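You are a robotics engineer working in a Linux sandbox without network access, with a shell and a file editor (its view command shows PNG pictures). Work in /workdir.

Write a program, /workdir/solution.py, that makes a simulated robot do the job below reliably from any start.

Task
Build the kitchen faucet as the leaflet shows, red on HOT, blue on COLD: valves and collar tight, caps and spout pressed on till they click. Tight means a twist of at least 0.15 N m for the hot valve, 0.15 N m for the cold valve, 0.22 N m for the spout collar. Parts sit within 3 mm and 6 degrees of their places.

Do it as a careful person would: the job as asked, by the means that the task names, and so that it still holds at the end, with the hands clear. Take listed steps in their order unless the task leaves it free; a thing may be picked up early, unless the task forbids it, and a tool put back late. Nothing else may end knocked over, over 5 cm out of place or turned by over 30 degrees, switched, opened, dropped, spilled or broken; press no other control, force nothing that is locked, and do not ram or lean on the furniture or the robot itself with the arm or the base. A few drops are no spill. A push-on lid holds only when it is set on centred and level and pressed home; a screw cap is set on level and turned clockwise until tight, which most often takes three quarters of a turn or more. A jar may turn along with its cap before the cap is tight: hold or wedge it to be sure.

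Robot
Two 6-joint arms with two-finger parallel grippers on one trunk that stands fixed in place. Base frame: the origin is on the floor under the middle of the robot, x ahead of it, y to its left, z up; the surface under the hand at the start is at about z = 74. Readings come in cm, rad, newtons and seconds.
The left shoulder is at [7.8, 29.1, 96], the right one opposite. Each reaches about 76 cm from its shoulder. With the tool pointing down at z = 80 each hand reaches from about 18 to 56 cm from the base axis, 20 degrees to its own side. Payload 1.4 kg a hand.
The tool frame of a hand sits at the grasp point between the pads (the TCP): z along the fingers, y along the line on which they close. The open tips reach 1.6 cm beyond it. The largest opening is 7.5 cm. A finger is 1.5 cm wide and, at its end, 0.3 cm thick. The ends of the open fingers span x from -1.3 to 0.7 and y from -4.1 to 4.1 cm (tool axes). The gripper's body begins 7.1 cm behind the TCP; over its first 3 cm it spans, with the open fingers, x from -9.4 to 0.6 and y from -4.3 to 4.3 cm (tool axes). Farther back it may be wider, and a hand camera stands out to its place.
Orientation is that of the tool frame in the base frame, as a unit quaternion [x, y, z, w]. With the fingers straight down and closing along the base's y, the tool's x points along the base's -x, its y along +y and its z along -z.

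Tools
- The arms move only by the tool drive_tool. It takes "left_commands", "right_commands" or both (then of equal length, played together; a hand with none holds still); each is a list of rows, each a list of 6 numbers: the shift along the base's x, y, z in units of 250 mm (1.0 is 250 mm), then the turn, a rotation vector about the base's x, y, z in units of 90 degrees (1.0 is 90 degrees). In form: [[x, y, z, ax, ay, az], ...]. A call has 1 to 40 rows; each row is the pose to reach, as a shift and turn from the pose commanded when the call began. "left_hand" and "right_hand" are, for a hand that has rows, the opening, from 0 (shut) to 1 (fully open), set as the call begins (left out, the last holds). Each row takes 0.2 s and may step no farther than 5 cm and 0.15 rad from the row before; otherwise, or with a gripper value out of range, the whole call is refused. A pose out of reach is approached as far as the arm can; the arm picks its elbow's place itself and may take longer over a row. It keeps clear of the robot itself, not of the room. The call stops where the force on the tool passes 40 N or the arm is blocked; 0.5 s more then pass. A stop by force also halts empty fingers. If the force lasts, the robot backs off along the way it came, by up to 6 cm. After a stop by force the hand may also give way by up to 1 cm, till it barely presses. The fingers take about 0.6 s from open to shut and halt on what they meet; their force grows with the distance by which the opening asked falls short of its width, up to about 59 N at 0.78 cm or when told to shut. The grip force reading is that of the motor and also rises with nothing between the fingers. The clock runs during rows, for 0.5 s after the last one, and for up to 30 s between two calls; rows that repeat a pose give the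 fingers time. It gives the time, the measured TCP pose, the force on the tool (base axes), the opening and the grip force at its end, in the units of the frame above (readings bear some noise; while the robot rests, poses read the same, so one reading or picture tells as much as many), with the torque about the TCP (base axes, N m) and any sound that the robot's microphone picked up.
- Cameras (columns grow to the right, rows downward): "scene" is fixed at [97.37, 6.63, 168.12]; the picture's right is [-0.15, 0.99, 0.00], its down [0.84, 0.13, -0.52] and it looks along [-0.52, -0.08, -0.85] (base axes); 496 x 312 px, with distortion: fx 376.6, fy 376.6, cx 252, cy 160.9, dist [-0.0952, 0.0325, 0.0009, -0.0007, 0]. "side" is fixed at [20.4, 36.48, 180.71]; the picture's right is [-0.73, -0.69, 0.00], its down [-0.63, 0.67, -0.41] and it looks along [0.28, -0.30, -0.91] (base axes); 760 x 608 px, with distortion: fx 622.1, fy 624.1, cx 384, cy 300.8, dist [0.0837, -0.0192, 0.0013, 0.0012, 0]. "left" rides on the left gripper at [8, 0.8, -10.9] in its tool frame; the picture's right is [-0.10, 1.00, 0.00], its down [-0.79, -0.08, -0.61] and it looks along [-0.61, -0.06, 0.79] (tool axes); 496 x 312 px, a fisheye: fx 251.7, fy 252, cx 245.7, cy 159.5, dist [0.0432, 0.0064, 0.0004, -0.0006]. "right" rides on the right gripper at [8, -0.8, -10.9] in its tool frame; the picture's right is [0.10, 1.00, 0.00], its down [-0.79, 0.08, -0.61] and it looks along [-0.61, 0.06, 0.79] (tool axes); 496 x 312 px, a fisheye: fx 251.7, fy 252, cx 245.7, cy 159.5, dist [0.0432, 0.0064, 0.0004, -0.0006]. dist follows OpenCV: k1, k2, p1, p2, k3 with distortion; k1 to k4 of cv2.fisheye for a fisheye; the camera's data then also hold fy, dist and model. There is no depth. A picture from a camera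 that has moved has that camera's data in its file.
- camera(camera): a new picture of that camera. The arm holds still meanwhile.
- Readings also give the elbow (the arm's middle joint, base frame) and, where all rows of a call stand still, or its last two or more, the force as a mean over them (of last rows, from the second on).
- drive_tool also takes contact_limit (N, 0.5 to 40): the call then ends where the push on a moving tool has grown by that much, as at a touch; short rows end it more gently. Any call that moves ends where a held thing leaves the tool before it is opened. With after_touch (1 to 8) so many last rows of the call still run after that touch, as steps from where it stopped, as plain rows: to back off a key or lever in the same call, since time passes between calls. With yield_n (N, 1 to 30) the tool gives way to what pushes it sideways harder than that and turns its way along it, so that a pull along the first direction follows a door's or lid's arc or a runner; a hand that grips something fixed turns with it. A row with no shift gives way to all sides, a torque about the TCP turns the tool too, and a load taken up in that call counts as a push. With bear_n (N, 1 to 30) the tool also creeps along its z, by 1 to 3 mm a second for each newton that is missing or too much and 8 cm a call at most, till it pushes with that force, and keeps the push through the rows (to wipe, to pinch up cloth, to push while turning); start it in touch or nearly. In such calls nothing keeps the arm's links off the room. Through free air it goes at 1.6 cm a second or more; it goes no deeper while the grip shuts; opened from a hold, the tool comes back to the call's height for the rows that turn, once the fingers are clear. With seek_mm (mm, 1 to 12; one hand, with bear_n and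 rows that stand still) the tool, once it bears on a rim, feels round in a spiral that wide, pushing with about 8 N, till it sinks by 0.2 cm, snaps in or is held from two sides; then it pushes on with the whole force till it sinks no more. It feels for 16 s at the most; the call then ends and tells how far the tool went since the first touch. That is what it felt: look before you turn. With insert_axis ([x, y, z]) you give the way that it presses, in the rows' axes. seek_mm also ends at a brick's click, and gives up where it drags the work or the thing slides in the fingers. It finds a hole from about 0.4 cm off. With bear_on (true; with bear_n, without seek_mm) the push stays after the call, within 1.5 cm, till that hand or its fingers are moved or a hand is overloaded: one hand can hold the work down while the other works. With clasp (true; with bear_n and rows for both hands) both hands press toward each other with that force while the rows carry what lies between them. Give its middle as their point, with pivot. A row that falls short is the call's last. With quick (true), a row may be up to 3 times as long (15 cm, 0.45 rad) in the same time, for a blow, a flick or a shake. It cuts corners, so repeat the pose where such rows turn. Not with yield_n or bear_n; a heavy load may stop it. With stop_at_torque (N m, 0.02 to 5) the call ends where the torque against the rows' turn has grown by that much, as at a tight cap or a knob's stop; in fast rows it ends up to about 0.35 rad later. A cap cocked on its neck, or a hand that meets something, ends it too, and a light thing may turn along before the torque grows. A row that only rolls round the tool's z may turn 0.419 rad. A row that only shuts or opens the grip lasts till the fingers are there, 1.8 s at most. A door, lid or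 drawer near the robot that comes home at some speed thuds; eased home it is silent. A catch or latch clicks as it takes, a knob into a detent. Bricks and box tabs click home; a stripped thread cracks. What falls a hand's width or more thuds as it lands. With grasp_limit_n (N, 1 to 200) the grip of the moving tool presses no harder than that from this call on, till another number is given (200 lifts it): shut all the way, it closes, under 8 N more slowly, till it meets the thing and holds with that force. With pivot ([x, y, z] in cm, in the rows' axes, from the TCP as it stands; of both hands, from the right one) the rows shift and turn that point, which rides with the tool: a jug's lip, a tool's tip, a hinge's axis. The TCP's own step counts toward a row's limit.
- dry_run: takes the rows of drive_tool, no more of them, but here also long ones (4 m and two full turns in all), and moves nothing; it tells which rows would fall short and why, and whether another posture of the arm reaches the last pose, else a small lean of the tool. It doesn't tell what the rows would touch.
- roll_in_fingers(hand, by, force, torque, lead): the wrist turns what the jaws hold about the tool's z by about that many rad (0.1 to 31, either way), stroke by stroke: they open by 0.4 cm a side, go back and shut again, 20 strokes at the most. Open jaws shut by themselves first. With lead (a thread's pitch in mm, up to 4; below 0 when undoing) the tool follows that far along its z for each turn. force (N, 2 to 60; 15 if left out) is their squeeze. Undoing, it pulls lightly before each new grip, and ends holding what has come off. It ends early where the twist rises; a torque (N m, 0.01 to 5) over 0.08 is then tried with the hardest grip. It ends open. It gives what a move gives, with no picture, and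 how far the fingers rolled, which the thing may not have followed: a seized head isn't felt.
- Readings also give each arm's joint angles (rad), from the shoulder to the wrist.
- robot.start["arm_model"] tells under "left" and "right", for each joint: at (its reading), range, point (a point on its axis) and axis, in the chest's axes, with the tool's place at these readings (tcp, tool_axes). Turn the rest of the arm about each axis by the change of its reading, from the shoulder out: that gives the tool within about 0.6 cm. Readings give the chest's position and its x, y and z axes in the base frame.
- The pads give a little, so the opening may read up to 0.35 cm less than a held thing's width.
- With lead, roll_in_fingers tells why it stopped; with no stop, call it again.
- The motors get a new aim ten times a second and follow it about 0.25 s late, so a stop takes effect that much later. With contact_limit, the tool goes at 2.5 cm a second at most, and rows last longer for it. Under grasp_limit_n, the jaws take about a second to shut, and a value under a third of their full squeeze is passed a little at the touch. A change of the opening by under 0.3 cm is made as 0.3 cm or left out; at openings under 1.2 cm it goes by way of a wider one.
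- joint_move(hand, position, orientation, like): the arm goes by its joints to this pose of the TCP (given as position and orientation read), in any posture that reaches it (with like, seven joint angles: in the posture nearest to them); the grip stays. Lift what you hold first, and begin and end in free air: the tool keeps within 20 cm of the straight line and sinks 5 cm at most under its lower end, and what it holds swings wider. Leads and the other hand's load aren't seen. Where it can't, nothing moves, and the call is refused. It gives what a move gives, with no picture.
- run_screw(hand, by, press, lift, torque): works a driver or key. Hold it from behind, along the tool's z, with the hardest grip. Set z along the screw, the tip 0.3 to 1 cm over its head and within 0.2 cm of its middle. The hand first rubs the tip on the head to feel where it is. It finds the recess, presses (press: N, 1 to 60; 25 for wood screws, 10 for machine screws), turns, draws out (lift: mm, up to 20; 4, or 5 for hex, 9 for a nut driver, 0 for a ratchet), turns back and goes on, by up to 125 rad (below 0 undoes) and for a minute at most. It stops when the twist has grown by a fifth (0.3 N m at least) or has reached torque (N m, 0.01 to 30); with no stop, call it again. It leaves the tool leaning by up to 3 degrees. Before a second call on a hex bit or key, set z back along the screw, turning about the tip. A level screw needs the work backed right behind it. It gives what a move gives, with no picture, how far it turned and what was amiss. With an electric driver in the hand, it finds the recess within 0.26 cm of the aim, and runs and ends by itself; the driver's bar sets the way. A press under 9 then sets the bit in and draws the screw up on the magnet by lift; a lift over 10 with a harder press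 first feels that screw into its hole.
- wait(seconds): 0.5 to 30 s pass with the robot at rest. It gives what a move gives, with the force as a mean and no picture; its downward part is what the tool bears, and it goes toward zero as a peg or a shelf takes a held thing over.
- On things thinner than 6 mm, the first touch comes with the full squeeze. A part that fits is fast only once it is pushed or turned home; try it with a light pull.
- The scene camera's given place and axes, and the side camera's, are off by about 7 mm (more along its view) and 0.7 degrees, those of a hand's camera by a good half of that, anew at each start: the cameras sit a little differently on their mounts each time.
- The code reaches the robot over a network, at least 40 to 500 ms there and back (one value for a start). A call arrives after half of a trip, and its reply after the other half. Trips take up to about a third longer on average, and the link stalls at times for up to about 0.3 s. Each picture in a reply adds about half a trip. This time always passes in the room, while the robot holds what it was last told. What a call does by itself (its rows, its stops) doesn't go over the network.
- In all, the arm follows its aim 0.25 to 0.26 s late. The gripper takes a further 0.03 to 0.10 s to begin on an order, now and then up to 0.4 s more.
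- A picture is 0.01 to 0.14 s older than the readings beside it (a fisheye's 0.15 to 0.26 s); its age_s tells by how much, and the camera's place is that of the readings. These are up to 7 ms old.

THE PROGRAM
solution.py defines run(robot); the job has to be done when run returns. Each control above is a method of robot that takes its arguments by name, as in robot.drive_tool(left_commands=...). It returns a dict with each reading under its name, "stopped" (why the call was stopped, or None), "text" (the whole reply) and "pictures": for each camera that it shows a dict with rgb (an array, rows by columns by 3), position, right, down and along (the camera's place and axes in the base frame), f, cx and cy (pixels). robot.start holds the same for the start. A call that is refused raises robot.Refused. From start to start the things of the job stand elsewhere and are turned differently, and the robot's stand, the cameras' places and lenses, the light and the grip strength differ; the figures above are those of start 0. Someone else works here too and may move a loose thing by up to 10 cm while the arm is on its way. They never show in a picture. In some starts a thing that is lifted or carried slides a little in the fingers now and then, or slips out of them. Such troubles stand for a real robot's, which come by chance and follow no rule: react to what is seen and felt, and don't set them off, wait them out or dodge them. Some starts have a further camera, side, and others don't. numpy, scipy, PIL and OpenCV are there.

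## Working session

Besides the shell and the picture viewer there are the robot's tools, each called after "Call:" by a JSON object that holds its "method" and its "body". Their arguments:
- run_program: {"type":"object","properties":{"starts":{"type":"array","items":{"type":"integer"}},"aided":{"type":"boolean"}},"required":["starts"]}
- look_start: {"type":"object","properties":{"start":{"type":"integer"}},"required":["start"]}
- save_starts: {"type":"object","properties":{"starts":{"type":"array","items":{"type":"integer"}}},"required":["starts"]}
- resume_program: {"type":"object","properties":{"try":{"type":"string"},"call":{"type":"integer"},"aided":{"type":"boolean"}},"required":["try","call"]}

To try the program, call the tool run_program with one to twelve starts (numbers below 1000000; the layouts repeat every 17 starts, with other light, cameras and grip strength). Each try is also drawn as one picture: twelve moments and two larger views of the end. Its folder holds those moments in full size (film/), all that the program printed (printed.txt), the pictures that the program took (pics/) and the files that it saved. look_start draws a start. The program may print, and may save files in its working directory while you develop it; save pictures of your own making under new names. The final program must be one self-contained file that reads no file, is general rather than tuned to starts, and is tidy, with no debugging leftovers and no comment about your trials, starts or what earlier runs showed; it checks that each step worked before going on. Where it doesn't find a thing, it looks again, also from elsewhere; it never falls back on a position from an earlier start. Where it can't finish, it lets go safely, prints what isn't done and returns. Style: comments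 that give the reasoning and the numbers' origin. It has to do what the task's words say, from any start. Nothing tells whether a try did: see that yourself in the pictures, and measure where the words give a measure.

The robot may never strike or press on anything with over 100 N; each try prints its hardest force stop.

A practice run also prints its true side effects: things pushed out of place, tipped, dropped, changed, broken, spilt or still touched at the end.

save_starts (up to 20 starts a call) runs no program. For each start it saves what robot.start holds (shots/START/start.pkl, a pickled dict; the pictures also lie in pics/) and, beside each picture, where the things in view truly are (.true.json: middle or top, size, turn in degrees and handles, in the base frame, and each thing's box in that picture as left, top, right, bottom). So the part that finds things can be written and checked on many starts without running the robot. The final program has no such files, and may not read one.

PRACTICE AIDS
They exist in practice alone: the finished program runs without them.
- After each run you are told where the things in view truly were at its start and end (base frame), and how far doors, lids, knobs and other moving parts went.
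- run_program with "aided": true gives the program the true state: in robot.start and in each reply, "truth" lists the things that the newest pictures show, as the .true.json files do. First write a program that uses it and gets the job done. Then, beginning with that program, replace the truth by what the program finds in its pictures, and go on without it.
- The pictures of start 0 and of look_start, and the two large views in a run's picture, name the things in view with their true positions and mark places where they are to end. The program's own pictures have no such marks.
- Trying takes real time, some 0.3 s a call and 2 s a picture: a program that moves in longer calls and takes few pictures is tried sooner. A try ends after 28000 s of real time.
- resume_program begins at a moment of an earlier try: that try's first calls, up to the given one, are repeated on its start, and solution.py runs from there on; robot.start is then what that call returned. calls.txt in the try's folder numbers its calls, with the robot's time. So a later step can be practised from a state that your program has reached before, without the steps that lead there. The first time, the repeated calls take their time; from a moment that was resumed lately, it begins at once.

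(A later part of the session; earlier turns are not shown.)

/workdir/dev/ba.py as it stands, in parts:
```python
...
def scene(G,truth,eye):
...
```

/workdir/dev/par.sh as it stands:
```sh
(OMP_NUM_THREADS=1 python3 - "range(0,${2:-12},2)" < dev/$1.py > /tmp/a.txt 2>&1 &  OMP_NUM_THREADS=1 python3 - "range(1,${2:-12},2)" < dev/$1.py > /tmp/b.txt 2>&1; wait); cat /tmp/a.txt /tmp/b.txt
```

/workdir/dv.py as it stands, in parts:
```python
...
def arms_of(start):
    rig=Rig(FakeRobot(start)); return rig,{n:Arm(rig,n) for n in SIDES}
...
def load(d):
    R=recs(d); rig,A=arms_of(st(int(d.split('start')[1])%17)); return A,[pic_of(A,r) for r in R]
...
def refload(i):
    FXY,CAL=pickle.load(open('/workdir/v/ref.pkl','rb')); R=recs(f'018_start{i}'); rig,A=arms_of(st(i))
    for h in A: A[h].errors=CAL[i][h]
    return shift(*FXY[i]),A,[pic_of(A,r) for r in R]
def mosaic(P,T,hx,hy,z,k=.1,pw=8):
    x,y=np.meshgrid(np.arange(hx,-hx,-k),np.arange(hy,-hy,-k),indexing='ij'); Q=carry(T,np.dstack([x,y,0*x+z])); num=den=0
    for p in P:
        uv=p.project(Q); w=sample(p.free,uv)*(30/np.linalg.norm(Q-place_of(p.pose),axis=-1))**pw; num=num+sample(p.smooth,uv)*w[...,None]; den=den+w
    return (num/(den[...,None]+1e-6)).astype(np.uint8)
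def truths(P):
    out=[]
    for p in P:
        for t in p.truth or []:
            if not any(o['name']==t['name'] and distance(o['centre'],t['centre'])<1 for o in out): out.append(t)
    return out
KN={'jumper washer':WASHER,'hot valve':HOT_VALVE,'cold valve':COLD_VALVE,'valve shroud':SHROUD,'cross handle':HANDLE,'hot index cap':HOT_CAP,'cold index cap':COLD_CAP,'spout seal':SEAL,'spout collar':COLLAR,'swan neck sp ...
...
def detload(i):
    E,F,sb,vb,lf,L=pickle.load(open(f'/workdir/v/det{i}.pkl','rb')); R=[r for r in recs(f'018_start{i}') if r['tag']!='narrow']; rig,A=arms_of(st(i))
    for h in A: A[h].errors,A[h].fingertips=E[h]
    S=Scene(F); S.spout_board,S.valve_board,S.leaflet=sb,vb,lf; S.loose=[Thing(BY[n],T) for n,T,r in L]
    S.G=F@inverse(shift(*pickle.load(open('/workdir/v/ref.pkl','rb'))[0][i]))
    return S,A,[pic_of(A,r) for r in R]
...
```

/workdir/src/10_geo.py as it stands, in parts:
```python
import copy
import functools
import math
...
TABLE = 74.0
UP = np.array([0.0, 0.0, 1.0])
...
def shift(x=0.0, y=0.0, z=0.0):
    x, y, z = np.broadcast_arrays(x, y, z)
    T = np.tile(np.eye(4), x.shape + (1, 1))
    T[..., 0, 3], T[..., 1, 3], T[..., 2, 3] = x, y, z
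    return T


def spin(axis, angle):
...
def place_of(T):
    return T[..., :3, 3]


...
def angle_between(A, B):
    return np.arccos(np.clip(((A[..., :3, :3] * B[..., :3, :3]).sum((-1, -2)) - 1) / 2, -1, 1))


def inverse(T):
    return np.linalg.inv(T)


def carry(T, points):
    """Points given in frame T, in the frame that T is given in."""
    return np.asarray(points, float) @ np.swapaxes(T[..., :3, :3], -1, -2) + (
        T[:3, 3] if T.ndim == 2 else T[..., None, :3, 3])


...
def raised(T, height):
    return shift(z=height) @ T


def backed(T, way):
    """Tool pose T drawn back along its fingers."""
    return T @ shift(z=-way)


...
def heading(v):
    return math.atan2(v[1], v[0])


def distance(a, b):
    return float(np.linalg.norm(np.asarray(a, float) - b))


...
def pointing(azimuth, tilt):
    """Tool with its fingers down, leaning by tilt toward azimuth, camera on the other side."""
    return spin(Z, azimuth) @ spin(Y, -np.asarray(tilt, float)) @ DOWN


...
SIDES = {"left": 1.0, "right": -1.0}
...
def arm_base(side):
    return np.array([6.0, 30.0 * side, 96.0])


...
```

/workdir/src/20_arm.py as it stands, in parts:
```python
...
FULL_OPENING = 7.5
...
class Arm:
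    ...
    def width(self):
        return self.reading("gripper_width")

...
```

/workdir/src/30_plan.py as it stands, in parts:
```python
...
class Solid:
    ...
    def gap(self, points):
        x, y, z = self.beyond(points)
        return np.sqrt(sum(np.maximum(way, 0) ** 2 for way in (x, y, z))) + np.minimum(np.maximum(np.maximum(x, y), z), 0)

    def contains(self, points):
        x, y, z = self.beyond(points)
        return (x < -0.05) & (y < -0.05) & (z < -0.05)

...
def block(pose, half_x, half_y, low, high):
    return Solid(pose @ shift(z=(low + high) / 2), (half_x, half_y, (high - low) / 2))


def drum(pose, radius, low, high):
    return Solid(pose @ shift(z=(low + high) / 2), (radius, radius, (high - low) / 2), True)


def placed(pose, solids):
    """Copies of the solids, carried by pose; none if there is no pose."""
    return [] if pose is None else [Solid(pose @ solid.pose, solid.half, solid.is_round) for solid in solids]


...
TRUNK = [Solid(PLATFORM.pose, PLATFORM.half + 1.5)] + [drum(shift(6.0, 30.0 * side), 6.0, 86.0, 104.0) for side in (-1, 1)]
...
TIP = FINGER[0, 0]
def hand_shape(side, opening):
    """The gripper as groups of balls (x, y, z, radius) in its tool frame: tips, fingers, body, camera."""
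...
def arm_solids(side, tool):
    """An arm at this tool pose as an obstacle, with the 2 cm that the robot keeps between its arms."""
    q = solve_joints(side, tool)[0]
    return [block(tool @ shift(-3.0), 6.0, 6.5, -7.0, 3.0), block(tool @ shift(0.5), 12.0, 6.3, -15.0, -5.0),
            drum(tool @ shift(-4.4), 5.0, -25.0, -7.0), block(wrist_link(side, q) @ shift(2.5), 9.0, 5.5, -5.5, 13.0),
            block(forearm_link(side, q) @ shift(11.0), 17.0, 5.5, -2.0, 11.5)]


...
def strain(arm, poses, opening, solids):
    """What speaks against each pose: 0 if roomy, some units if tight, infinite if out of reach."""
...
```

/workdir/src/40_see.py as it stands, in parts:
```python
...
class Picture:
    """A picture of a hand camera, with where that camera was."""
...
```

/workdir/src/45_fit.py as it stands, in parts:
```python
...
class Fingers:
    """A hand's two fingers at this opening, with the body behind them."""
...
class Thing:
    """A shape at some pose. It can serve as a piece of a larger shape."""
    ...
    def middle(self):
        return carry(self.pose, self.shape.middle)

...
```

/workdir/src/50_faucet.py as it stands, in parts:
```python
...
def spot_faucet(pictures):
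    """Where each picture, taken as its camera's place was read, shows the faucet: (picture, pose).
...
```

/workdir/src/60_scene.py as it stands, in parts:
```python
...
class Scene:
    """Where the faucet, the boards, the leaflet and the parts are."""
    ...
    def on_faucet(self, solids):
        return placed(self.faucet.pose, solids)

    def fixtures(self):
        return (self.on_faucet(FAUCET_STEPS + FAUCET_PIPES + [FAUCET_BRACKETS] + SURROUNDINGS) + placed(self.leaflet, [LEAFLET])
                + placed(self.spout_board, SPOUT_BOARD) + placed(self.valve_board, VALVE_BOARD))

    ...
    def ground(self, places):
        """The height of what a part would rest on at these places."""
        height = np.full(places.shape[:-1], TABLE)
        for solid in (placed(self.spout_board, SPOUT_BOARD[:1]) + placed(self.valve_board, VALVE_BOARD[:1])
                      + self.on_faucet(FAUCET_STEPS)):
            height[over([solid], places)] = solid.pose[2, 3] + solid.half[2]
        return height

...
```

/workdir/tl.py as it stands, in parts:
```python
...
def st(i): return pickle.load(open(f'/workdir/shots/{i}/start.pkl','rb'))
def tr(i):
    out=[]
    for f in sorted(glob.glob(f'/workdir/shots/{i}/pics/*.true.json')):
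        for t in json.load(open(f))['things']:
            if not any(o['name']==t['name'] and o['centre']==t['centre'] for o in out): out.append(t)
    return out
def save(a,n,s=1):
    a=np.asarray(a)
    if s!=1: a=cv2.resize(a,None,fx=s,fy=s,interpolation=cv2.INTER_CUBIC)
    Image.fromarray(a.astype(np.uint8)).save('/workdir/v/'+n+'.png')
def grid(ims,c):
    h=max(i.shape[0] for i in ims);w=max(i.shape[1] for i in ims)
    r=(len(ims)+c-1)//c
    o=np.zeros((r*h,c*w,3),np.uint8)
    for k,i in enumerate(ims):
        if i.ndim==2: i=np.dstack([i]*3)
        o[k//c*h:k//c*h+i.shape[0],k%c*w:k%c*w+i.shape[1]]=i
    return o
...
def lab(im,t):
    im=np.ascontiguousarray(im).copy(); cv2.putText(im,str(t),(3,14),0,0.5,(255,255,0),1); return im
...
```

```bash
cd /workdir && cat > src/65_grips.py <<'E'


# ------------------------------------------------------------------ ways to hold the parts

PAD = np.array([0.05, 0.0, 0.7])     # the point between the pads that is brought onto a part
TILT_STEP = math.radians(7.5)
TILTS = TILT_STEP * np.arange(-24, 24)


class Grip:
    """A place on a part for the pads, which close along its y on that width. Only a grip that
    builds is steady enough to put the part in; the others serve to move it on the table."""

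    def __init__(self, place, width, cost=0.0, builds=True):
        self.place, self.width, self.cost, self.builds = place, width, cost, builds
        self.opening = min(width + 2.0, FULL_OPENING)
        self.tools = place @ pointing(0, TILTS) @ shift(*-PAD)


class Handling:
    """A kind's outline as an obstacle, its grips, and how many turns of it are alike to the hand."""

    def __init__(self, kind, grips, alike=24, solids=None):
        radii, heights = np.hypot(*kind.body[:, :2].T), kind.body[:, 2]
        self.kind, self.grips = kind, grips
        self.solids = solids or [drum(np.eye(4), radii.max() + 0.1, 0, heights.max() + 0.1)]
        self.spins = spin(Z, np.arange(alike) * 2 * math.pi / alike)
        self.points = kind.body[np.unique(np.round(kind.body / 0.5), axis=0, return_index=True)[1]]
        # Let go at under half the lean at which it would topple, a standing part rocks back.
        self.lean = min(0.45 * math.atan2(radii[heights < 0.2].max(), heights.mean()), 3 * TILT_STEP)
        # A tilt is barred where the shut hand would meet a thicker piece of the part first.
        self.barred = {grip: np.array([Fingers(grip.width + 0.3, tool).contains(self.points).any()
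                                       for tool in grip.tools]) for grip in grips}

    def clear_way(self, tool):
        """How far a hand at this pose, in the part's frame, has to draw back to be clear of the part."""
        x, y, z = carry(inverse(tool), self.points).T
        return np.clip(TIP + 2.0 - z[(np.abs(y) < 4.5) & (x > -6) & (x < 2)].min(), 4.0, 9.0)


def end_to_end(length, cost):
    return Grip(shift(z=length / 2) @ spin(X, math.pi / 2), length, cost, builds=False)


def on_arc(angle, turn):
    """A grip on the spout's arc, angle from its top toward the outlet. The farther it is from
    the foot, the more the push that seats the spout twists it in the fingers."""
    lever = ARC_RADIUS * (1 + math.sin(angle))
    return Grip(shift(-lever, 0, ARC_HEIGHT + ARC_RADIUS * math.cos(angle)) @ spin(Z, turn), 1.8, (lever / 9) ** 2)


def valve_handling(kind):
    return Handling(kind, [Grip(shift(z=5.1), 0.7), Grip(shift(z=1.55), 2.9, 0.7, builds=False), end_to_end(6.7, 2.5)],
                    solids=[drum(np.eye(4), 1.5, 0, 3.7), drum(np.eye(4), 0.7, 3.7, 6.7)])


HANDLING = {each.kind: each for each in [
    Handling(WASHER, [Grip(shift(z=2.0), 0.54), Grip(shift(z=0.5), 1.84, 1.0, builds=False)]),
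    valve_handling(HOT_VALVE), valve_handling(COLD_VALVE),
    Handling(SHROUD, [Grip(shift(z=2.3), 4.2)]),
    Handling(HANDLE, [Grip(shift(z=0.8), 6.0), Grip(shift(z=0.8) @ spin(Z, math.pi / 4), 4.9, 1.5, builds=False)], alike=4),
    Handling(HOT_CAP, [Grip(shift(z=1.05), 1.94)]), Handling(COLD_CAP, [Grip(shift(z=1.05), 1.94)]),
    Handling(SEAL, [Grip(shift(z=0.5), 3.4)]),
    Handling(COLLAR, [Grip(shift(z=3.3), 3.3), end_to_end(4.8, 1.5)]),
    Handling(SPOUT, [on_arc(angle, 0) for angle in (-0.6, -0.15, 0.35, 0.8)] + [on_arc(-0.6, math.pi)]
             + [Grip(shift(z=6.5) @ spin(Z, turn), 1.8, 1.5) for turn in (-math.pi / 2, math.pi / 2)], alike=1,
             solids=[drum(np.eye(4), 1.1, 0, 13), block(shift(-ARC_RADIUS), 6.4, 0.9, 13, 17.1),
                     drum(shift(-2 * ARC_RADIUS), 1.1, 8.7, 13)])]}


def solids_of(things):
    return [solid for thing in things for solid in placed(thing.pose, HANDLING[thing.shape].solids)]


def upright(pose):
    return abs(pose[2, 2]) > 0.8


# ------------------------------------------------------------------ choosing a way

class Move:
    """A part's way from one place to the next: the tool's poses where it takes it and lets go,
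    and the pose in which it then rests, which is None if that is its place in the faucet."""

    def __init__(self, cost=np.inf, arm=None, grip=None, pick=None, put=None, rest=None):
        self.cost, self.arm, self.grip, self.pick, self.put, self.rest = cost, arm, grip, pick, put, rest


class Planner:
    """Finds the next move that brings a part nearer to its goal.

    Where no grip suits both its place and the goal, the part is set down on the way: standing
    if that can be done, else lying but better turned. solids[arm] is what an arm must keep
    clear of, and shunned are tool poses at which something went wrong before."""

    RESTAGING = 1.5      # the cost of setting a part down and taking it anew

    def __init__(self, kind, scene, solids, shunned):
        self.kind, self.handling, self.scene, self.solids, self.shunned = kind, HANDLING[kind], scene, solids, shunned
        self.ways = [(arm, grip) for arm in solids for grip in self.handling.grips]

    def reaches(self, arm, grip, pose, wanted, askews=(0.0,), lift=3.0, on_ground=True):
        """For each wanted tilt of the grip: the least cost of having the hand on a part at this
        pose, and the tool's pose for it. A lying part may be taken askew; it swivels as the fingers shut."""
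        tools = pose @ self.handling.spins[:, None] @ grip.tools
        pads = carry(tools, [PAD])[..., 0, :]
        askew = np.reshape(askews, (-1, 1, 1))
        tools = shift(*np.moveaxis(pads, -1, 0)) @ spin(Z, askew) @ shift(*np.moveaxis(-pads, -1, 0)) @ tools
        costs = 3 * askew ** 2 + 4 * tools[..., 2, 1] ** 2
        able = wanted & (tools[..., 2, 2] < -0.35) & (np.abs(tools[..., 2, 1]) < 0.6)
        able[able] = arm.room(tools[able]) > 0.04
        some = tools[able]
        if on_ground:       # the fingertips stay 2 mm over it, so the pads may have to go higher on the part
            tips = carry(some, hand_shape(arm.side, grip.opening)[0][:, :3])
            rise = np.maximum((self.scene.ground(tips) + 0.2 - tips[..., 2]).max(-1, initial=0), 0)
            tools[able] = some = raised(some, rise)
            costs[able] += np.where(rise < 0.8, 3 * rise ** 2, np.inf)
        way = np.array([some, backed(some, 2.5), backed(some, 5.0), raised(some, lift)])
        costs[able] += np.array([1, 0.5, 0.3, 0.3]) @ strain(arm, way, grip.opening, self.solids[arm])
        for bad in self.shunned:
            costs[able] += 3 * np.exp(-(angle_between(bad, some) / 0.4) ** 2 - ((place_of(some) - place_of(bad)) ** 2).sum(1) / 9)
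        if len(askews) > 1:
            able &= costs < 12
            local = inverse(tools[able]) @ pose
            able[able] = ~np.any([Fingers(grip.opening - 0.4, shift(z=-back)).contains(carry(local, self.handling.points)).any(-1)
                                  for back in (0, 1.5, 3)], axis=0)
        costs = np.where(able, costs, np.inf).reshape(-1, len(TILTS))
        best = costs.argmin(0), np.arange(len(TILTS))
        return costs[best], tools.reshape(-1, len(TILTS), 4, 4)[best]

    def builds(self, goal, lift):
        """For each arm, grip and tilt, the move's end that puts the part in at the goal."""
        ends = {}
        for arm, grip in self.ways:
            costs, tools = self.reaches(arm, grip, goal, ~self.handling.barred[grip] & grip.builds, lift=lift, on_ground=False)
            # With the fingers nearly upright the push goes straight through the grip.
            ends[arm, grip] = [Move(cost + 2 * (tilt - 0.15) ** 2, put=tool) for cost, tilt, tool in zip(costs, TILTS, tools)]
        return ends

    def best(self, pose, ends, askews=(0.0,)):
        """The cheapest move that begins with the part at this pose and has one of these ends."""
        moves = [Move()]
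        for arm, grip in self.ways:
            onward = np.array([end.cost for end in ends[arm, grip]])
            costs, tools = self.reaches(arm, grip, pose, np.isfinite(onward), askews)
            k = np.argmin(costs + onward)
            end = ends[arm, grip][k]
            moves.append(Move(costs[k] + onward[k] + grip.cost, arm, grip, tools[k], end.put, end.rest))
        return min(moves, key=lambda move: move.cost)

    def widened(self, ends, rests):
        """The ends, bettered by those that leave the part at one of the rests for a further move."""
        wider = {way: list(moves) for way, moves in ends.items()}
        for rest in rests:
            onward = self.best(rest, ends).cost + self.RESTAGING
            most = int((self.handling.lean if upright(rest) else 3 * TILT_STEP) / TILT_STEP + 0.1)
            for arm, grip in self.ways if onward < 20 else []:
                free = ~self.handling.barred[grip]
                costs, tools = self.reaches(arm, grip, rest, free)
                # Held at a neighbouring tilt, the part is let go leaning and drops into its rest.
                for k, lean in itertools.product(np.flatnonzero(costs < 20), range(-most, most + 1)):
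                    held, cost = (k + lean) % len(TILTS), onward + costs[k] + 0.4 * lean ** 2
                    if free[held] and cost < wider[arm, grip][held].cost:
                        wider[arm, grip][held] = Move(cost, put=tools[k], rest=rest)
        return wider

    def plan(self, pose, goal, lift, spots):
        askews = (0.0,) if upright(pose) else np.radians([0, 15, -15, 30, -30])
        standing = [shift(*spot) for spot in spots if self.kind is not SPOUT]
        lying = [shift(*spot) @ spin(Z, yaw) @ rest for spot in spots[:4] for yaw in np.arange(8) * math.pi / 4
                 for rest in self.kind.rests if not upright(rest)]
        ends = self.builds(goal, lift)
        for rests, good_enough in (([], 2.5), (standing, 7.0), (lying, np.inf)):
            ends = self.widened(ends, rests)
            move = self.best(pose, ends, askews)
            if move.cost < good_enough:
                break
        return move


def free_spots(scene, solids, count=9):
    """Places on the table, well apart, that have room round them and are handy for an arm or both."""
    places = carry(scene.faucet.pose, [(x, y, TABLE) for x in np.arange(-22, 20, 1.5) for y in np.arange(-42, 43, 1.5)])
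    room = np.min([solid.gap(places + 1.0 * UP) for solid in solids], axis=0)
    spans = np.linalg.norm(places[:, None, :2] - [arm_base(side)[:2] for side in SIDES.values()], axis=-1)
    worth = np.minimum(room, 8) - 0.15 * np.abs(spans.min(1) - 34) - 0.1 * np.maximum(spans.max(1) - 45, 0).clip(0, 15)
    worth[(room < 4) | (places[:, 0] < 22)] = -np.inf
    spots = []
    while len(spots) < count and worth.max() > -np.inf:
        spots.append(places[worth.argmax()])
        worth[np.linalg.norm(places - spots[-1], axis=1) < 7] = -np.inf
    return spots
E
sed -i 's/^import functools$/import functools\nimport itertools/' src/10_geo.py
cat > dev/p1.py <<'E'
# offline: plan every part of every layout from the truth
from dv import *
FXY=pickle.load(open('v/ref.pkl','rb'))[0]
GOALS={WASHER:(79.3,3),HOT_VALVE:(80,4),COLD_VALVE:(80,4),SHROUD:(78.4,9),HANDLE:(83.6,5),HOT_CAP:(85.25,3),COLD_CAP:(85.25,3),SEAL:(80.4,3),COLLAR:(79.4,4),SPOUT:(81.5,4)}
SEATED={WASHER:78.8,HOT_VALVE:79.5,COLD_VALVE:79.5,SEAL:78.4,COLLAR:78.9}
ORDER=[(WASHER,1),(WASHER,-1),(HOT_VALVE,1),(COLD_VALVE,-1),(SHROUD,1),(SHROUD,-1),(HANDLE,1),(HANDLE,-1),(HOT_CAP,1),(COLD_CAP,-1),(SEAL,0),(COLLAR,0),(SPOUT,0)]
for i in eval(sys.argv[1]):
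    S,A,P=detload(i); line=f'{i}: '; t0=time.time()
    for kind,side in ORDER:
        z,lift=GOALS[kind]; goal=S.faucet.pose@shift(0,side*SEAT_Y,z); c=[q for q in S.loose if q.shape is kind]
        if c:
            part=max(c,key=lambda q:q.middle[1]*side); S.loose.remove(part); pose=part.pose; line+=kind.name[:6]+':'
            fixed=S.fixtures()+solids_of(S.loose+S.built)+TRUNK
            sol={a:fixed+S.on_faucet([TABLE_TOP])+arm_solids(-a.side,shift(25,-33*a.side,103)@pointing(0,.15)) for a in A.values()}
            for n in range(3):
                m=Planner(kind,S,sol,[]).plan(pose,goal,lift,free_spots(S,fixed))
                if m.arm is None: line+='NONE'; break
                tl=lambda T:round(math.degrees(math.acos(-T[2,2])))
                line+=f"{m.arm.name[0].upper()}{HANDLING[kind].grips.index(m.grip) or ''}({m.cost:.1f},{tl(m.pick)}>{tl(m.put)})"+('' if m.rest is None else 's' if upright(m.rest) else 'l')
                if m.rest is None: break
                pose=m.rest
            line+=' '
        S.built.append(Thing(kind,S.faucet.pose@shift(0,side*SEAT_Y,SEATED.get(kind,z))))
    print(line,round(time.time()-t0))
E
time sh dev/par.sh p1
```

```text
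0: washer:L(0.8,0>0) washer:L(2.3,30>30)sR(0.8,0>0) hot va:L(5.2,48>45)lR(1.6,30>60) cold v:L(1.8,30>60) shroud:L(0.4,22>23) shroud:L(0.7,37>37) handle:L(39.9,53>52) handle:R(0.9,22>23) hot ca:R(3.2,22>23)sL(1.0,8>8) cold c:R(1.0,7>8) seal:R(2.8,31>30) collar:L(2.3,22>68) spout:R(0.7,38>37)  14
2: washer:L(0.6,0>0) washer:L(2.1,16>15)sR(0.6,0>0) hot va:L1(5.7,23>22)lL(1.8,30>60) cold v:R(2.3,54>37) shroud:L(0.0,7>8) shroud:R(0.3,16>15) handle:L(0.5,0>0) handle:R(0.5,0>0) hot ca:L(0.2,0>0) cold c:R(0.9,8>8) seal:R(1.2,1>0) collar:R(3.8,40>52) spout:R(0.2,24>23)  12
4: washer:L(0.6,0>0) washer:L(0.6,0>0) hot va:L(2.1,45>45) cold v:L(2.6,30>52)sL(0.1,15>15) shroud:L(0.6,23>23) shroud:R(0.0,7>8) handle:L(0.3,0>0) handle:R(0.5,7>8) hot ca:L(1.3,15>15) cold c:R(1.5,22>23) seal:L(0.8,0>0) collar:L(2.9,25>68) spout:R(0.6,30>30)  5
6: washer:L(2.4,7>8) washer:L(3.9,15>15)sR(2.4,8>8) hot va:L(1.9,46>45) cold v:L1(4.7,21>60)sR(0.3,30>30) shroud:L(0.1,15>15) shroud:R(0.2,22>23) handle:L(0.6,15>15) handle:R(0.9,22>23) hot ca:L(1.1,15>15) cold c:L(3.6,52>52) seal:L(4.1,10>8) collar:L(1.9,31>60) spout:R1(1.2,46>45)  7
8: washer:L(0.6,0>0) washer:L(3.0,15>15)sL(0.6,0>0) hot va:L(1.6,30>60) cold v:L(3.5,27>60)sR(0.0,8>8) shroud:L(0.0,1>0) shroud:L(0.0,16>15) handle:L(1.8,23>23) hot ca:L(0.2,0>0) cold c:L(1.5,23>23) seal:L(1.0,0>0) collar:R(2.4,53>37) spout:R(0.4,30>30)  6
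10: washer:L(0.6,0>0) washer:L(2.1,30>30)sR(0.6,0>0) hot va:L(2.0,45>45) cold v:L(3.7,46>45)sR(0.0,15>15) shroud:L(0.0,9>8) shroud:R(0.0,15>15) handle:L(0.4,0>0) handle:R(0.6,15>15) hot ca:L(2.7,45>45)sL(0.5,0>0) cold c:R(1.6,15>15) seal:R(370.2,60>60)sR(2.1,23>23) collar:L(1.6,30>60) spout:R(0.9,38>37)  7
1: washer:L(2.1,45>45)sL(0.6,0>0) washer:R(2.3,8>8) hot va:R(2.2,38>52)sL(0.0,15>15) shroud:L(0.0,7>8) shroud:L(0.3,30>30) handle:L(0.3,8>8) handle:R(1.1,22>23) hot ca:L(0.2,0>0) cold c:L(2.5,30>30) seal:R(14.9,8>8) spout:R(0.6,37>37)  6
3: washer:L(0.6,0>0) washer:R(0.6,0>0) hot va:R(2.0,53>37) cold v:L1(5.2,22>15)lL(2.4,38>45)sR(0.0,8>8) shroud:L(0.0,8>8) shroud:R(0.0,15>15) handle:L(2.0,30>30) handle:R(0.6,8>8) hot ca:L(1.5,15>15) cold c:R(1.4,15>15) seal:R(2.3,30>30) collar:R(1.5,52>37) spout:R(0.2,22>23)  12
5: washer:L(1.3,0>0) washer:L(2.1,8>8)sR(0.6,0>0) hot va:L(2.5,45>45)sL(0.1,23>23) cold v:R(2.1,54>37) shroud:L(0.1,22>23) shroud:R(0.0,14>15) handle:L(1.1,29>30) handle:R(0.6,1>0) hot ca:R(2.6,60>60) cold c:R(17.5,22>23)sR(0.6,0>0) seal:R(2.1,22>23) collar:R(2.1,53>37)  8
7: washer:L(0.6,0>0) washer:R(0.7,0>0) hot va:L(2.1,46>45) cold v:L(3.3,22>22)lR(1.6,30>60) shroud:L(0.0,7>8) shroud:R(0.1,0>0) handle:R(2.9,22>23) handle:R(0.5,0>0) hot ca:R(1.5,22>23) cold c:R(0.3,0>0) seal:R(1.0,0>0) collar:L(2.1,54>37) spout:R(0.2,22>23)  11
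9: washer:L(0.6,0>0) washer:L(4.0,7>8)sR(2.5,8>8) hot va:L(3.1,45>45)lL(1.6,30>60) shroud:L(0.3,30>30) shroud:R(0.2,22>23) handle:L1(5.3,45>45)sL(0.6,0>0) handle:R(1.1,30>30) hot ca:L(0.6,0>0) cold c:L(3.3,52>52) seal:L(58.7,60>60) collar:NONE  18
11: washer:L(0.7,0>0) washer:L(2.5,30>30)sR(1.0,0>0) hot va:L(1.7,30>60) cold v:L(3.7,47>45)sR(0.1,23>23) shroud:L(0.1,14>15) shroud:R(0.1,22>23) handle:L(0.8,22>23) handle:R(0.8,22>23) hot ca:L(0.9,8>8) cold c:R(1.2,15>15) seal:NONE collar:R(1.3,35>52)  5
real	1m1.619s
user	1m51.898s
sys	0m0.335s
```

```bash
cd /workdir && cat > dev/p2.py <<'E'
from dv import *
ims=[]
for i,kind,side in ((0,HANDLE,1),(10,SEAL,0),(1,SEAL,0),(5,COLD_CAP,-1),(9,SEAL,0),(9,COLLAR,0),(11,SEAL,0),(6,SEAL,0)):
    S,A,P=detload(i); c=[q for q in S.loose if q.shape is kind]; part=max(c,key=lambda q:q.middle[1]*side)
    order=[k for k in PARTS]; keep=[q for q in S.loose if q is not part and order.index(q.shape)>=order.index(kind)]
    print(i,kind.name,part.middle,'tilt',round(math.degrees(math.acos(part.pose[2,2]))),'yaw',round(math.degrees(heading(part.pose[:,0]))),'faucet',S.faucet.pose[:2,3],'leaflet',S.leaflet[:2,3],round(math.degrees(heading(S.leaflet[:,0]))),'sb',None if S.spout_board is None else (S.spout_board[:2,3],round(math.degrees(heading(S.spout_board[:,0])))))
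    m=mosaic(P,shift(*part.middle[:2]),16,16,74.5,k=.08); ims.append(lab(m,f'{i} {kind.name}'))
save(grid(ims,4),'g1')
E
python3 - < dev/p2.py
```

```text
0 handle [63.42  2.63 74.82] tilt 0 yaw 19 faucet [53.12  0.11] leaflet [71.4   3.94] -2 sb (array([ 58.9 , -32.81]), 12)
10 seal [ 60.17 -13.31  74.46] tilt 23 yaw 0 faucet [48.71  5.37] leaflet [66.85 15.4 ] -7 sb (array([ 56.85, -21.35]), 3)
1 seal [ 53.06 -14.74  74.17] tilt 1 yaw 0 faucet [48.77  2.05] leaflet [64.42  3.75] -15 sb (array([ 44.42, -30.  ]), 6)
5 cold cap [ 59.83 -17.8   74.68] tilt 0 yaw 0 faucet [52.01 -5.04] leaflet [65.78  1.3 ] 9 sb (array([ 63.53, -33.95]), 36)
9 seal [64.63  1.91 74.12] tilt 1 yaw 0 faucet [53.13  6.54] leaflet [70.36 19.21] 7 sb (array([ 52.61, -25.04]), -12)
9 collar [71.94 40.59 75.68] tilt 90 yaw 5 faucet [53.13  6.54] leaflet [70.36 19.21] 7 sb (array([ 52.61, -25.04]), -12)
11 seal [ 72.2  -32.81  74.22] tilt 10 yaw 0 faucet [53.05  1.39] leaflet [70.57  8.29] -3 sb (array([ 62.07, -25.46]), 12)
6 seal [ 29.14 -19.51  74.58] tilt 14 yaw 0 faucet [54.09  5.04] leaflet [68.25  7.08] 10 sb (array([ 40.5 , -23.67]), 0)
```

View /workdir/v/g1.png

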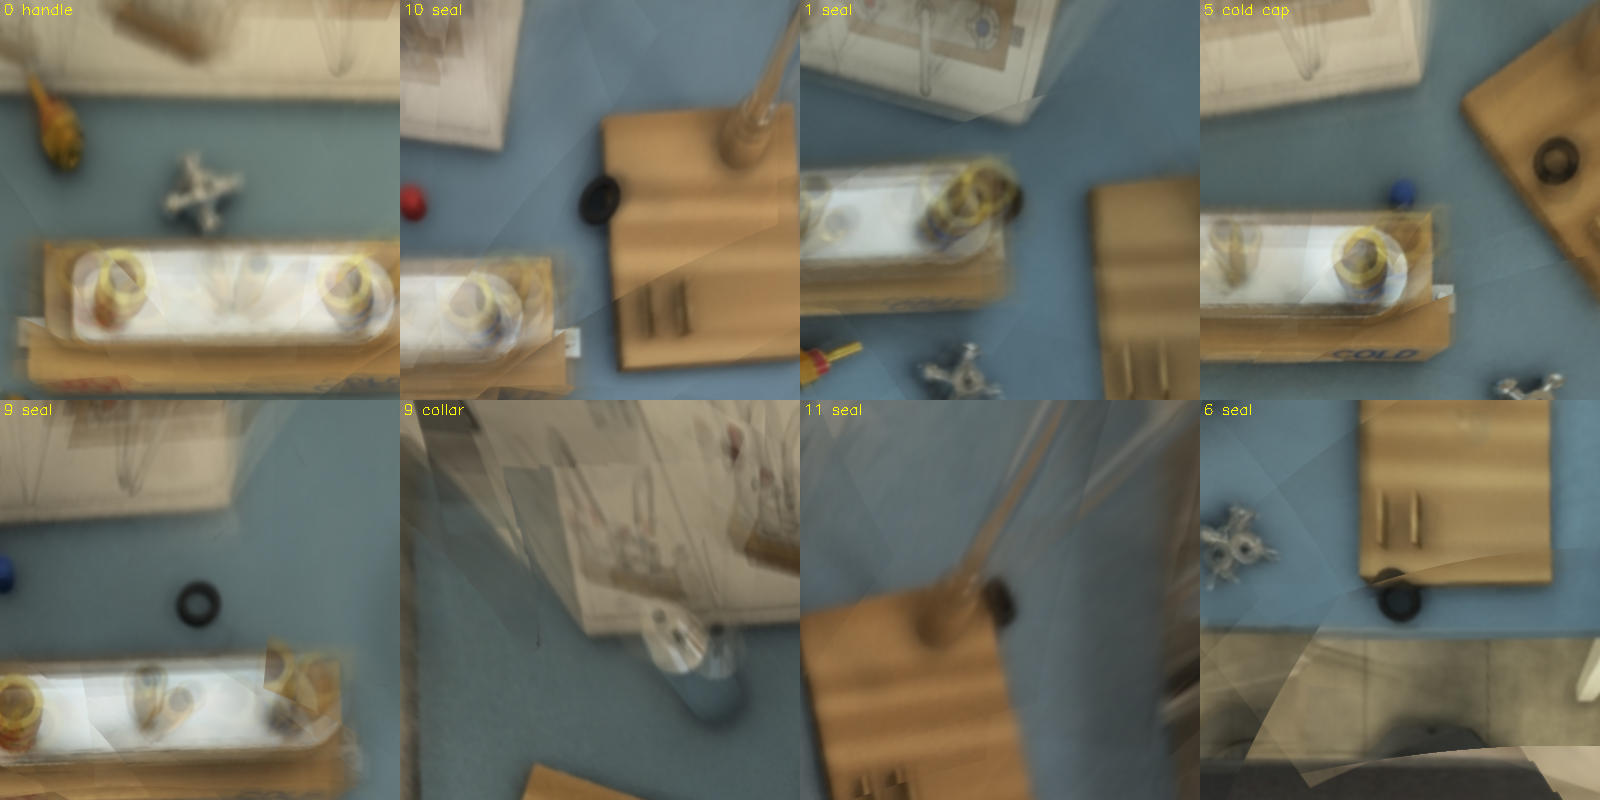

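```bash
cd /workdir
cat tl.py | head -30; python3 - <<'E'
from dv import *
FXY=pickle.load(open('v/ref.pkl','rb'))[0]
for i in range(17):
    s=st(i); rig,A=arms_of(s); P=[Picture(a,s['pictures'][a.name]) for a in A.values()]
    f=spot_faucet(P); T=tr(i)
    print(i,FXY[i] if i<12 else '',[(T_[:2,3].round(1).tolist(),round(math.degrees(heading(T_[:,0])))) for p,T_ in f],len(T),[ (t['name'][:7],t['centre'][:2],t['yaw']) for t in T if 'board' in t['name'] or 'leaf' in t['name']])
E
```

```text
import pickle,json,numpy as np,cv2,glob,os
from PIL import Image
def st(i): return pickle.load(open(f'/workdir/shots/{i}/start.pkl','rb'))
def tr(i):
    out=[]
    for f in sorted(glob.glob(f'/workdir/shots/{i}/pics/*.true.json')):
        for t in json.load(open(f))['things']:
            if not any(o['name']==t['name'] and o['centre']==t['centre'] for o in out): out.append(t)
    return out
def save(a,n,s=1):
    a=np.asarray(a)
    if s!=1: a=cv2.resize(a,None,fx=s,fy=s,interpolation=cv2.INTER_CUBIC)
    Image.fromarray(a.astype(np.uint8)).save('/workdir/v/'+n+'.png')
def grid(ims,c):
    h=max(i.shape[0] for i in ims);w=max(i.shape[1] for i in ims)
    r=(len(ims)+c-1)//c
    o=np.zeros((r*h,c*w,3),np.uint8)
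    for k,i in enumerate(ims):
        if i.ndim==2: i=np.dstack([i]*3)
        o[k//c*h:k//c*h+i.shape[0],k%c*w:k%c*w+i.shape[1]]=i
    return o
import sys; sys.path.insert(0,'/workdir/dev')
def snaps(run):
    d=glob.glob(f'/workdir/runs/{run}*')[0]
    return [pickle.load(open(f,'rb')) for f in sorted(glob.glob(d+'/snap*.pkl'))]
def lab(im,t):
    im=np.ascontiguousarray(im).copy(); cv2.putText(im,str(t),(3,14),0,0.5,(255,255,0),1); return im
from base import *
def draw(im,cam,P,s,col=(255,0,255),line=False):
    uv=(cam.proj(P)+0.5)*s-0.5
0 [53.5  0. ] [] 15 [('valve b', [56.5, 29.0], -90.0), ('spout b', [59.2, -33.2], -78.0)]
1 [48.5  0. ] [] 15 [('spout b', [43.0, -32.0], -87.0), ('valve b', [51.5, 29.0], -90.0)]
2 [38.5 -5. ] [([37.5, -5.0], 0), ([37.5, -5.0], 0)] 16 [('valve b', [41.5, 24.0], -90.0), ('spout b', [41.0, -36.0], -95.0), ('faucet ', [65.6, 2.7], -88.0)]
3 [43.5 -5. ] [([44.0, -5.5], 0), ([42.5, -4.0], 0)] 15 [('spout b', [48.5, -31.0], -69.0), ('valve b', [46.5, 24.0], -90.0)]
4 [43.5  5. ] [([44.5, 3.5], 0), ([43.0, 5.5], 3)] 15 [('spout b', [38.3, -28.5], -75.0), ('valve b', [53.6, 34.4], -105.0)]
5 [53.5 -5. ] [] 14 [('valve b', [56.5, 24.2], -83.0)]
6 [53.5  5. ] [] 15 [('spout b', [40.0, -23.7], -89.0), ('valve b', [54.8, 33.2], -96.0)]
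7 [43.5 -5. ] [([41.5, -3.0], 0), ([42.0, -4.0], 0)] 15 [('valve b', [46.5, 24.0], -90.0), ('spout b', [50.7, -36.1], -90.0)]
8 [38.5  5. ] [([38.5, 7.5], 0), ([37.5, 5.5], 0)] 16 [('valve b', [41.5, 34.0], -90.0), ('spout b', [46.6, -24.2], -91.0), ('faucet ', [65.2, 18.0], -93.0)]
9 [53.5  5. ] [] 15 [('valve b', [53.9, 38.6], -110.0), ('spout b', [52.7, -26.5], -105.0)]
10 [48.5  5. ] [([46.0, 3.5], 0)] 15 [('valve b', [50.7, 32.5], -101.0), ('spout b', [56.6, -22.0], -86.0)]
11 [53.5  0. ] [] 13 []
12  [] 15 [('spout b', [48.2, -28.6], -86.0), ('valve b', [56.5, 34.0], -90.0)]
13  [] 14 [('valve b', [56.5, 24.0], -90.0)]
14  [([44.0, 0.0], 3), ([41.0, -2.0], 9)] 16 [('valve b', [46.5, 29.0], -90.0), ('spout b', [46.7, -33.4], -104.0), ('faucet ', [71.6, 13.2], -87.0)]
15  [([45.5, 0.0], 6), ([42.5, 1.5], 3)] 15 [('valve b', [45.5, 29.1], -90.0), ('spout b', [53.5, -29.5], -90.0)]
16  [] 15 [('spout b', [55.2, -26.8], -72.0), ('valve b', [56.5, 34.0], -90.0)]
```

```bash
cd /workdir && cat >> dv.py <<'E'
FAU={i:v for i,v in enumerate([(53.5,0),(48.5,0),(38.5,-5),(43.5,-5),(43.5,5),(53.5,-5),(53.5,5),(43.5,-5),(38.5,5),(53.5,5),(48.5,5),(53.5,0),(53.5,5),(53.5,-5),(43.5,0),(43.5,0),(53.5,5)])}
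def true_thing(t):
    k=KN[t['name']]; c=np.array(t['centre'])
    if k is SPOUT: return Thing(k,shift(*c[:2],c[2]-8.55)@spin(Z,math.radians(t['yaw']+90))@shift(5.5))
    tilt=math.radians(t['tilt']); R=spin(Z,math.radians(t['yaw']))@spin(Y,tilt)
    return Thing(k,shift(*c)@R@shift(*-k.middle))
def true_scene(i):
    rig,A=arms_of(st(i)); S=Scene(shift(*FAU[i])); T=tr(i)
    if i<12:
        D,_,P=detload(i); Gi=inverse(D.G); S.leaflet=Gi@D.leaflet; S.spout_board=Gi@D.spout_board; S.valve_board=Gi@D.valve_board
        for t in truths(P):
            if not any(o['name']==t['name'] and distance(o['centre'],t['centre'])<1 for o in T): T.append(t)
    else:
        S.leaflet=shift(FAU[i][0]+18,FAU[i][1]+5)
        for t in T:
            if t['name']=='valve board': S.valve_board=shift(*t['centre'][:2])@spin(Z,math.radians(t['yaw']+90))
            if 'swan' in t['name']: S.spout_board=raised(true_thing(t).pose,-75)@inverse(SOCKET); S.spout_board[2,3]=0
    S.loose=[true_thing(t) for t in T if t['name'] in KN]
    if i<12:
        for q in S.loose:
            c=[o for o in D.loose if o.shape is q.shape and distance(carry(Gi,o.middle),q.middle)<1.3]
            if c and (not upright(q.pose) or q.shape is SEAL): q.pose=shift(*(q.middle-carry(Gi,c[0].middle)))@Gi@c[0].pose
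    return S,A
E
cat > dev/p3.py <<'E'
from dv import *
for i in eval(sys.argv[1]):
    S,A=true_scene(i); line=f'{i} ({len(S.loose)}): '
    for part in S.loose:
        kind=part.shape; out=[]
        for built in (0,1):
            n=PARTS.index(kind); others=[q for q in S.loose if q is not part and (not built or PARTS.index(q.shape)>=n)]
            B=[Thing(k,S.faucet.pose@shift(0,s*SEAT_Y,z)) for k,z in ((HOT_VALVE,79.5),(SHROUD,78.4),(HANDLE,83.6)) for s in(1,-1) if built and PARTS.index(k)<n]
            fixed=S.fixtures()+solids_of(others+B)+TRUNK+S.on_faucet([TABLE_TOP])
            pl=Planner(kind,S,{a:fixed for a in A.values()},[])
            ends={w:[Move(0 if not b else np.inf) for b in pl.handling.barred[w[1]]] for w in pl.ways}
            m=pl.best(part.pose,ends,(0.,) if upright(part.pose) else np.radians([0,15,-15,30,-30])); out.append(round(float(m.cost),1))
        if max(out)>3.5: line+=f"{kind.name} {part.middle[:2].round(1)-FAU[i]} {out} | "
    print(line)
E
time sh dev/par.sh p3 17
```

```text
0 (13): handle [10.2  2.5] [27.3, 39.1] | 
2 (13): 
4 (13): 
6 (13): 
8 (13): 
10 (13): 
12 (13): 
14 (13): 
16 (13): 
1 (13): seal [  3.6 -17. ] [2.2, 7.8] | 
3 (13): 
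5 (13): cold cap [  7.7 -12.9] [0.4, 14.1] | 
7 (13): 
9 (13): seal [11.1 -4.8] [2.8, 18.7] | 
11 (13): 
13 (13): 
15 (13): 
real	0m30.357s
user	0m54.556s
sys	0m0.875s
```

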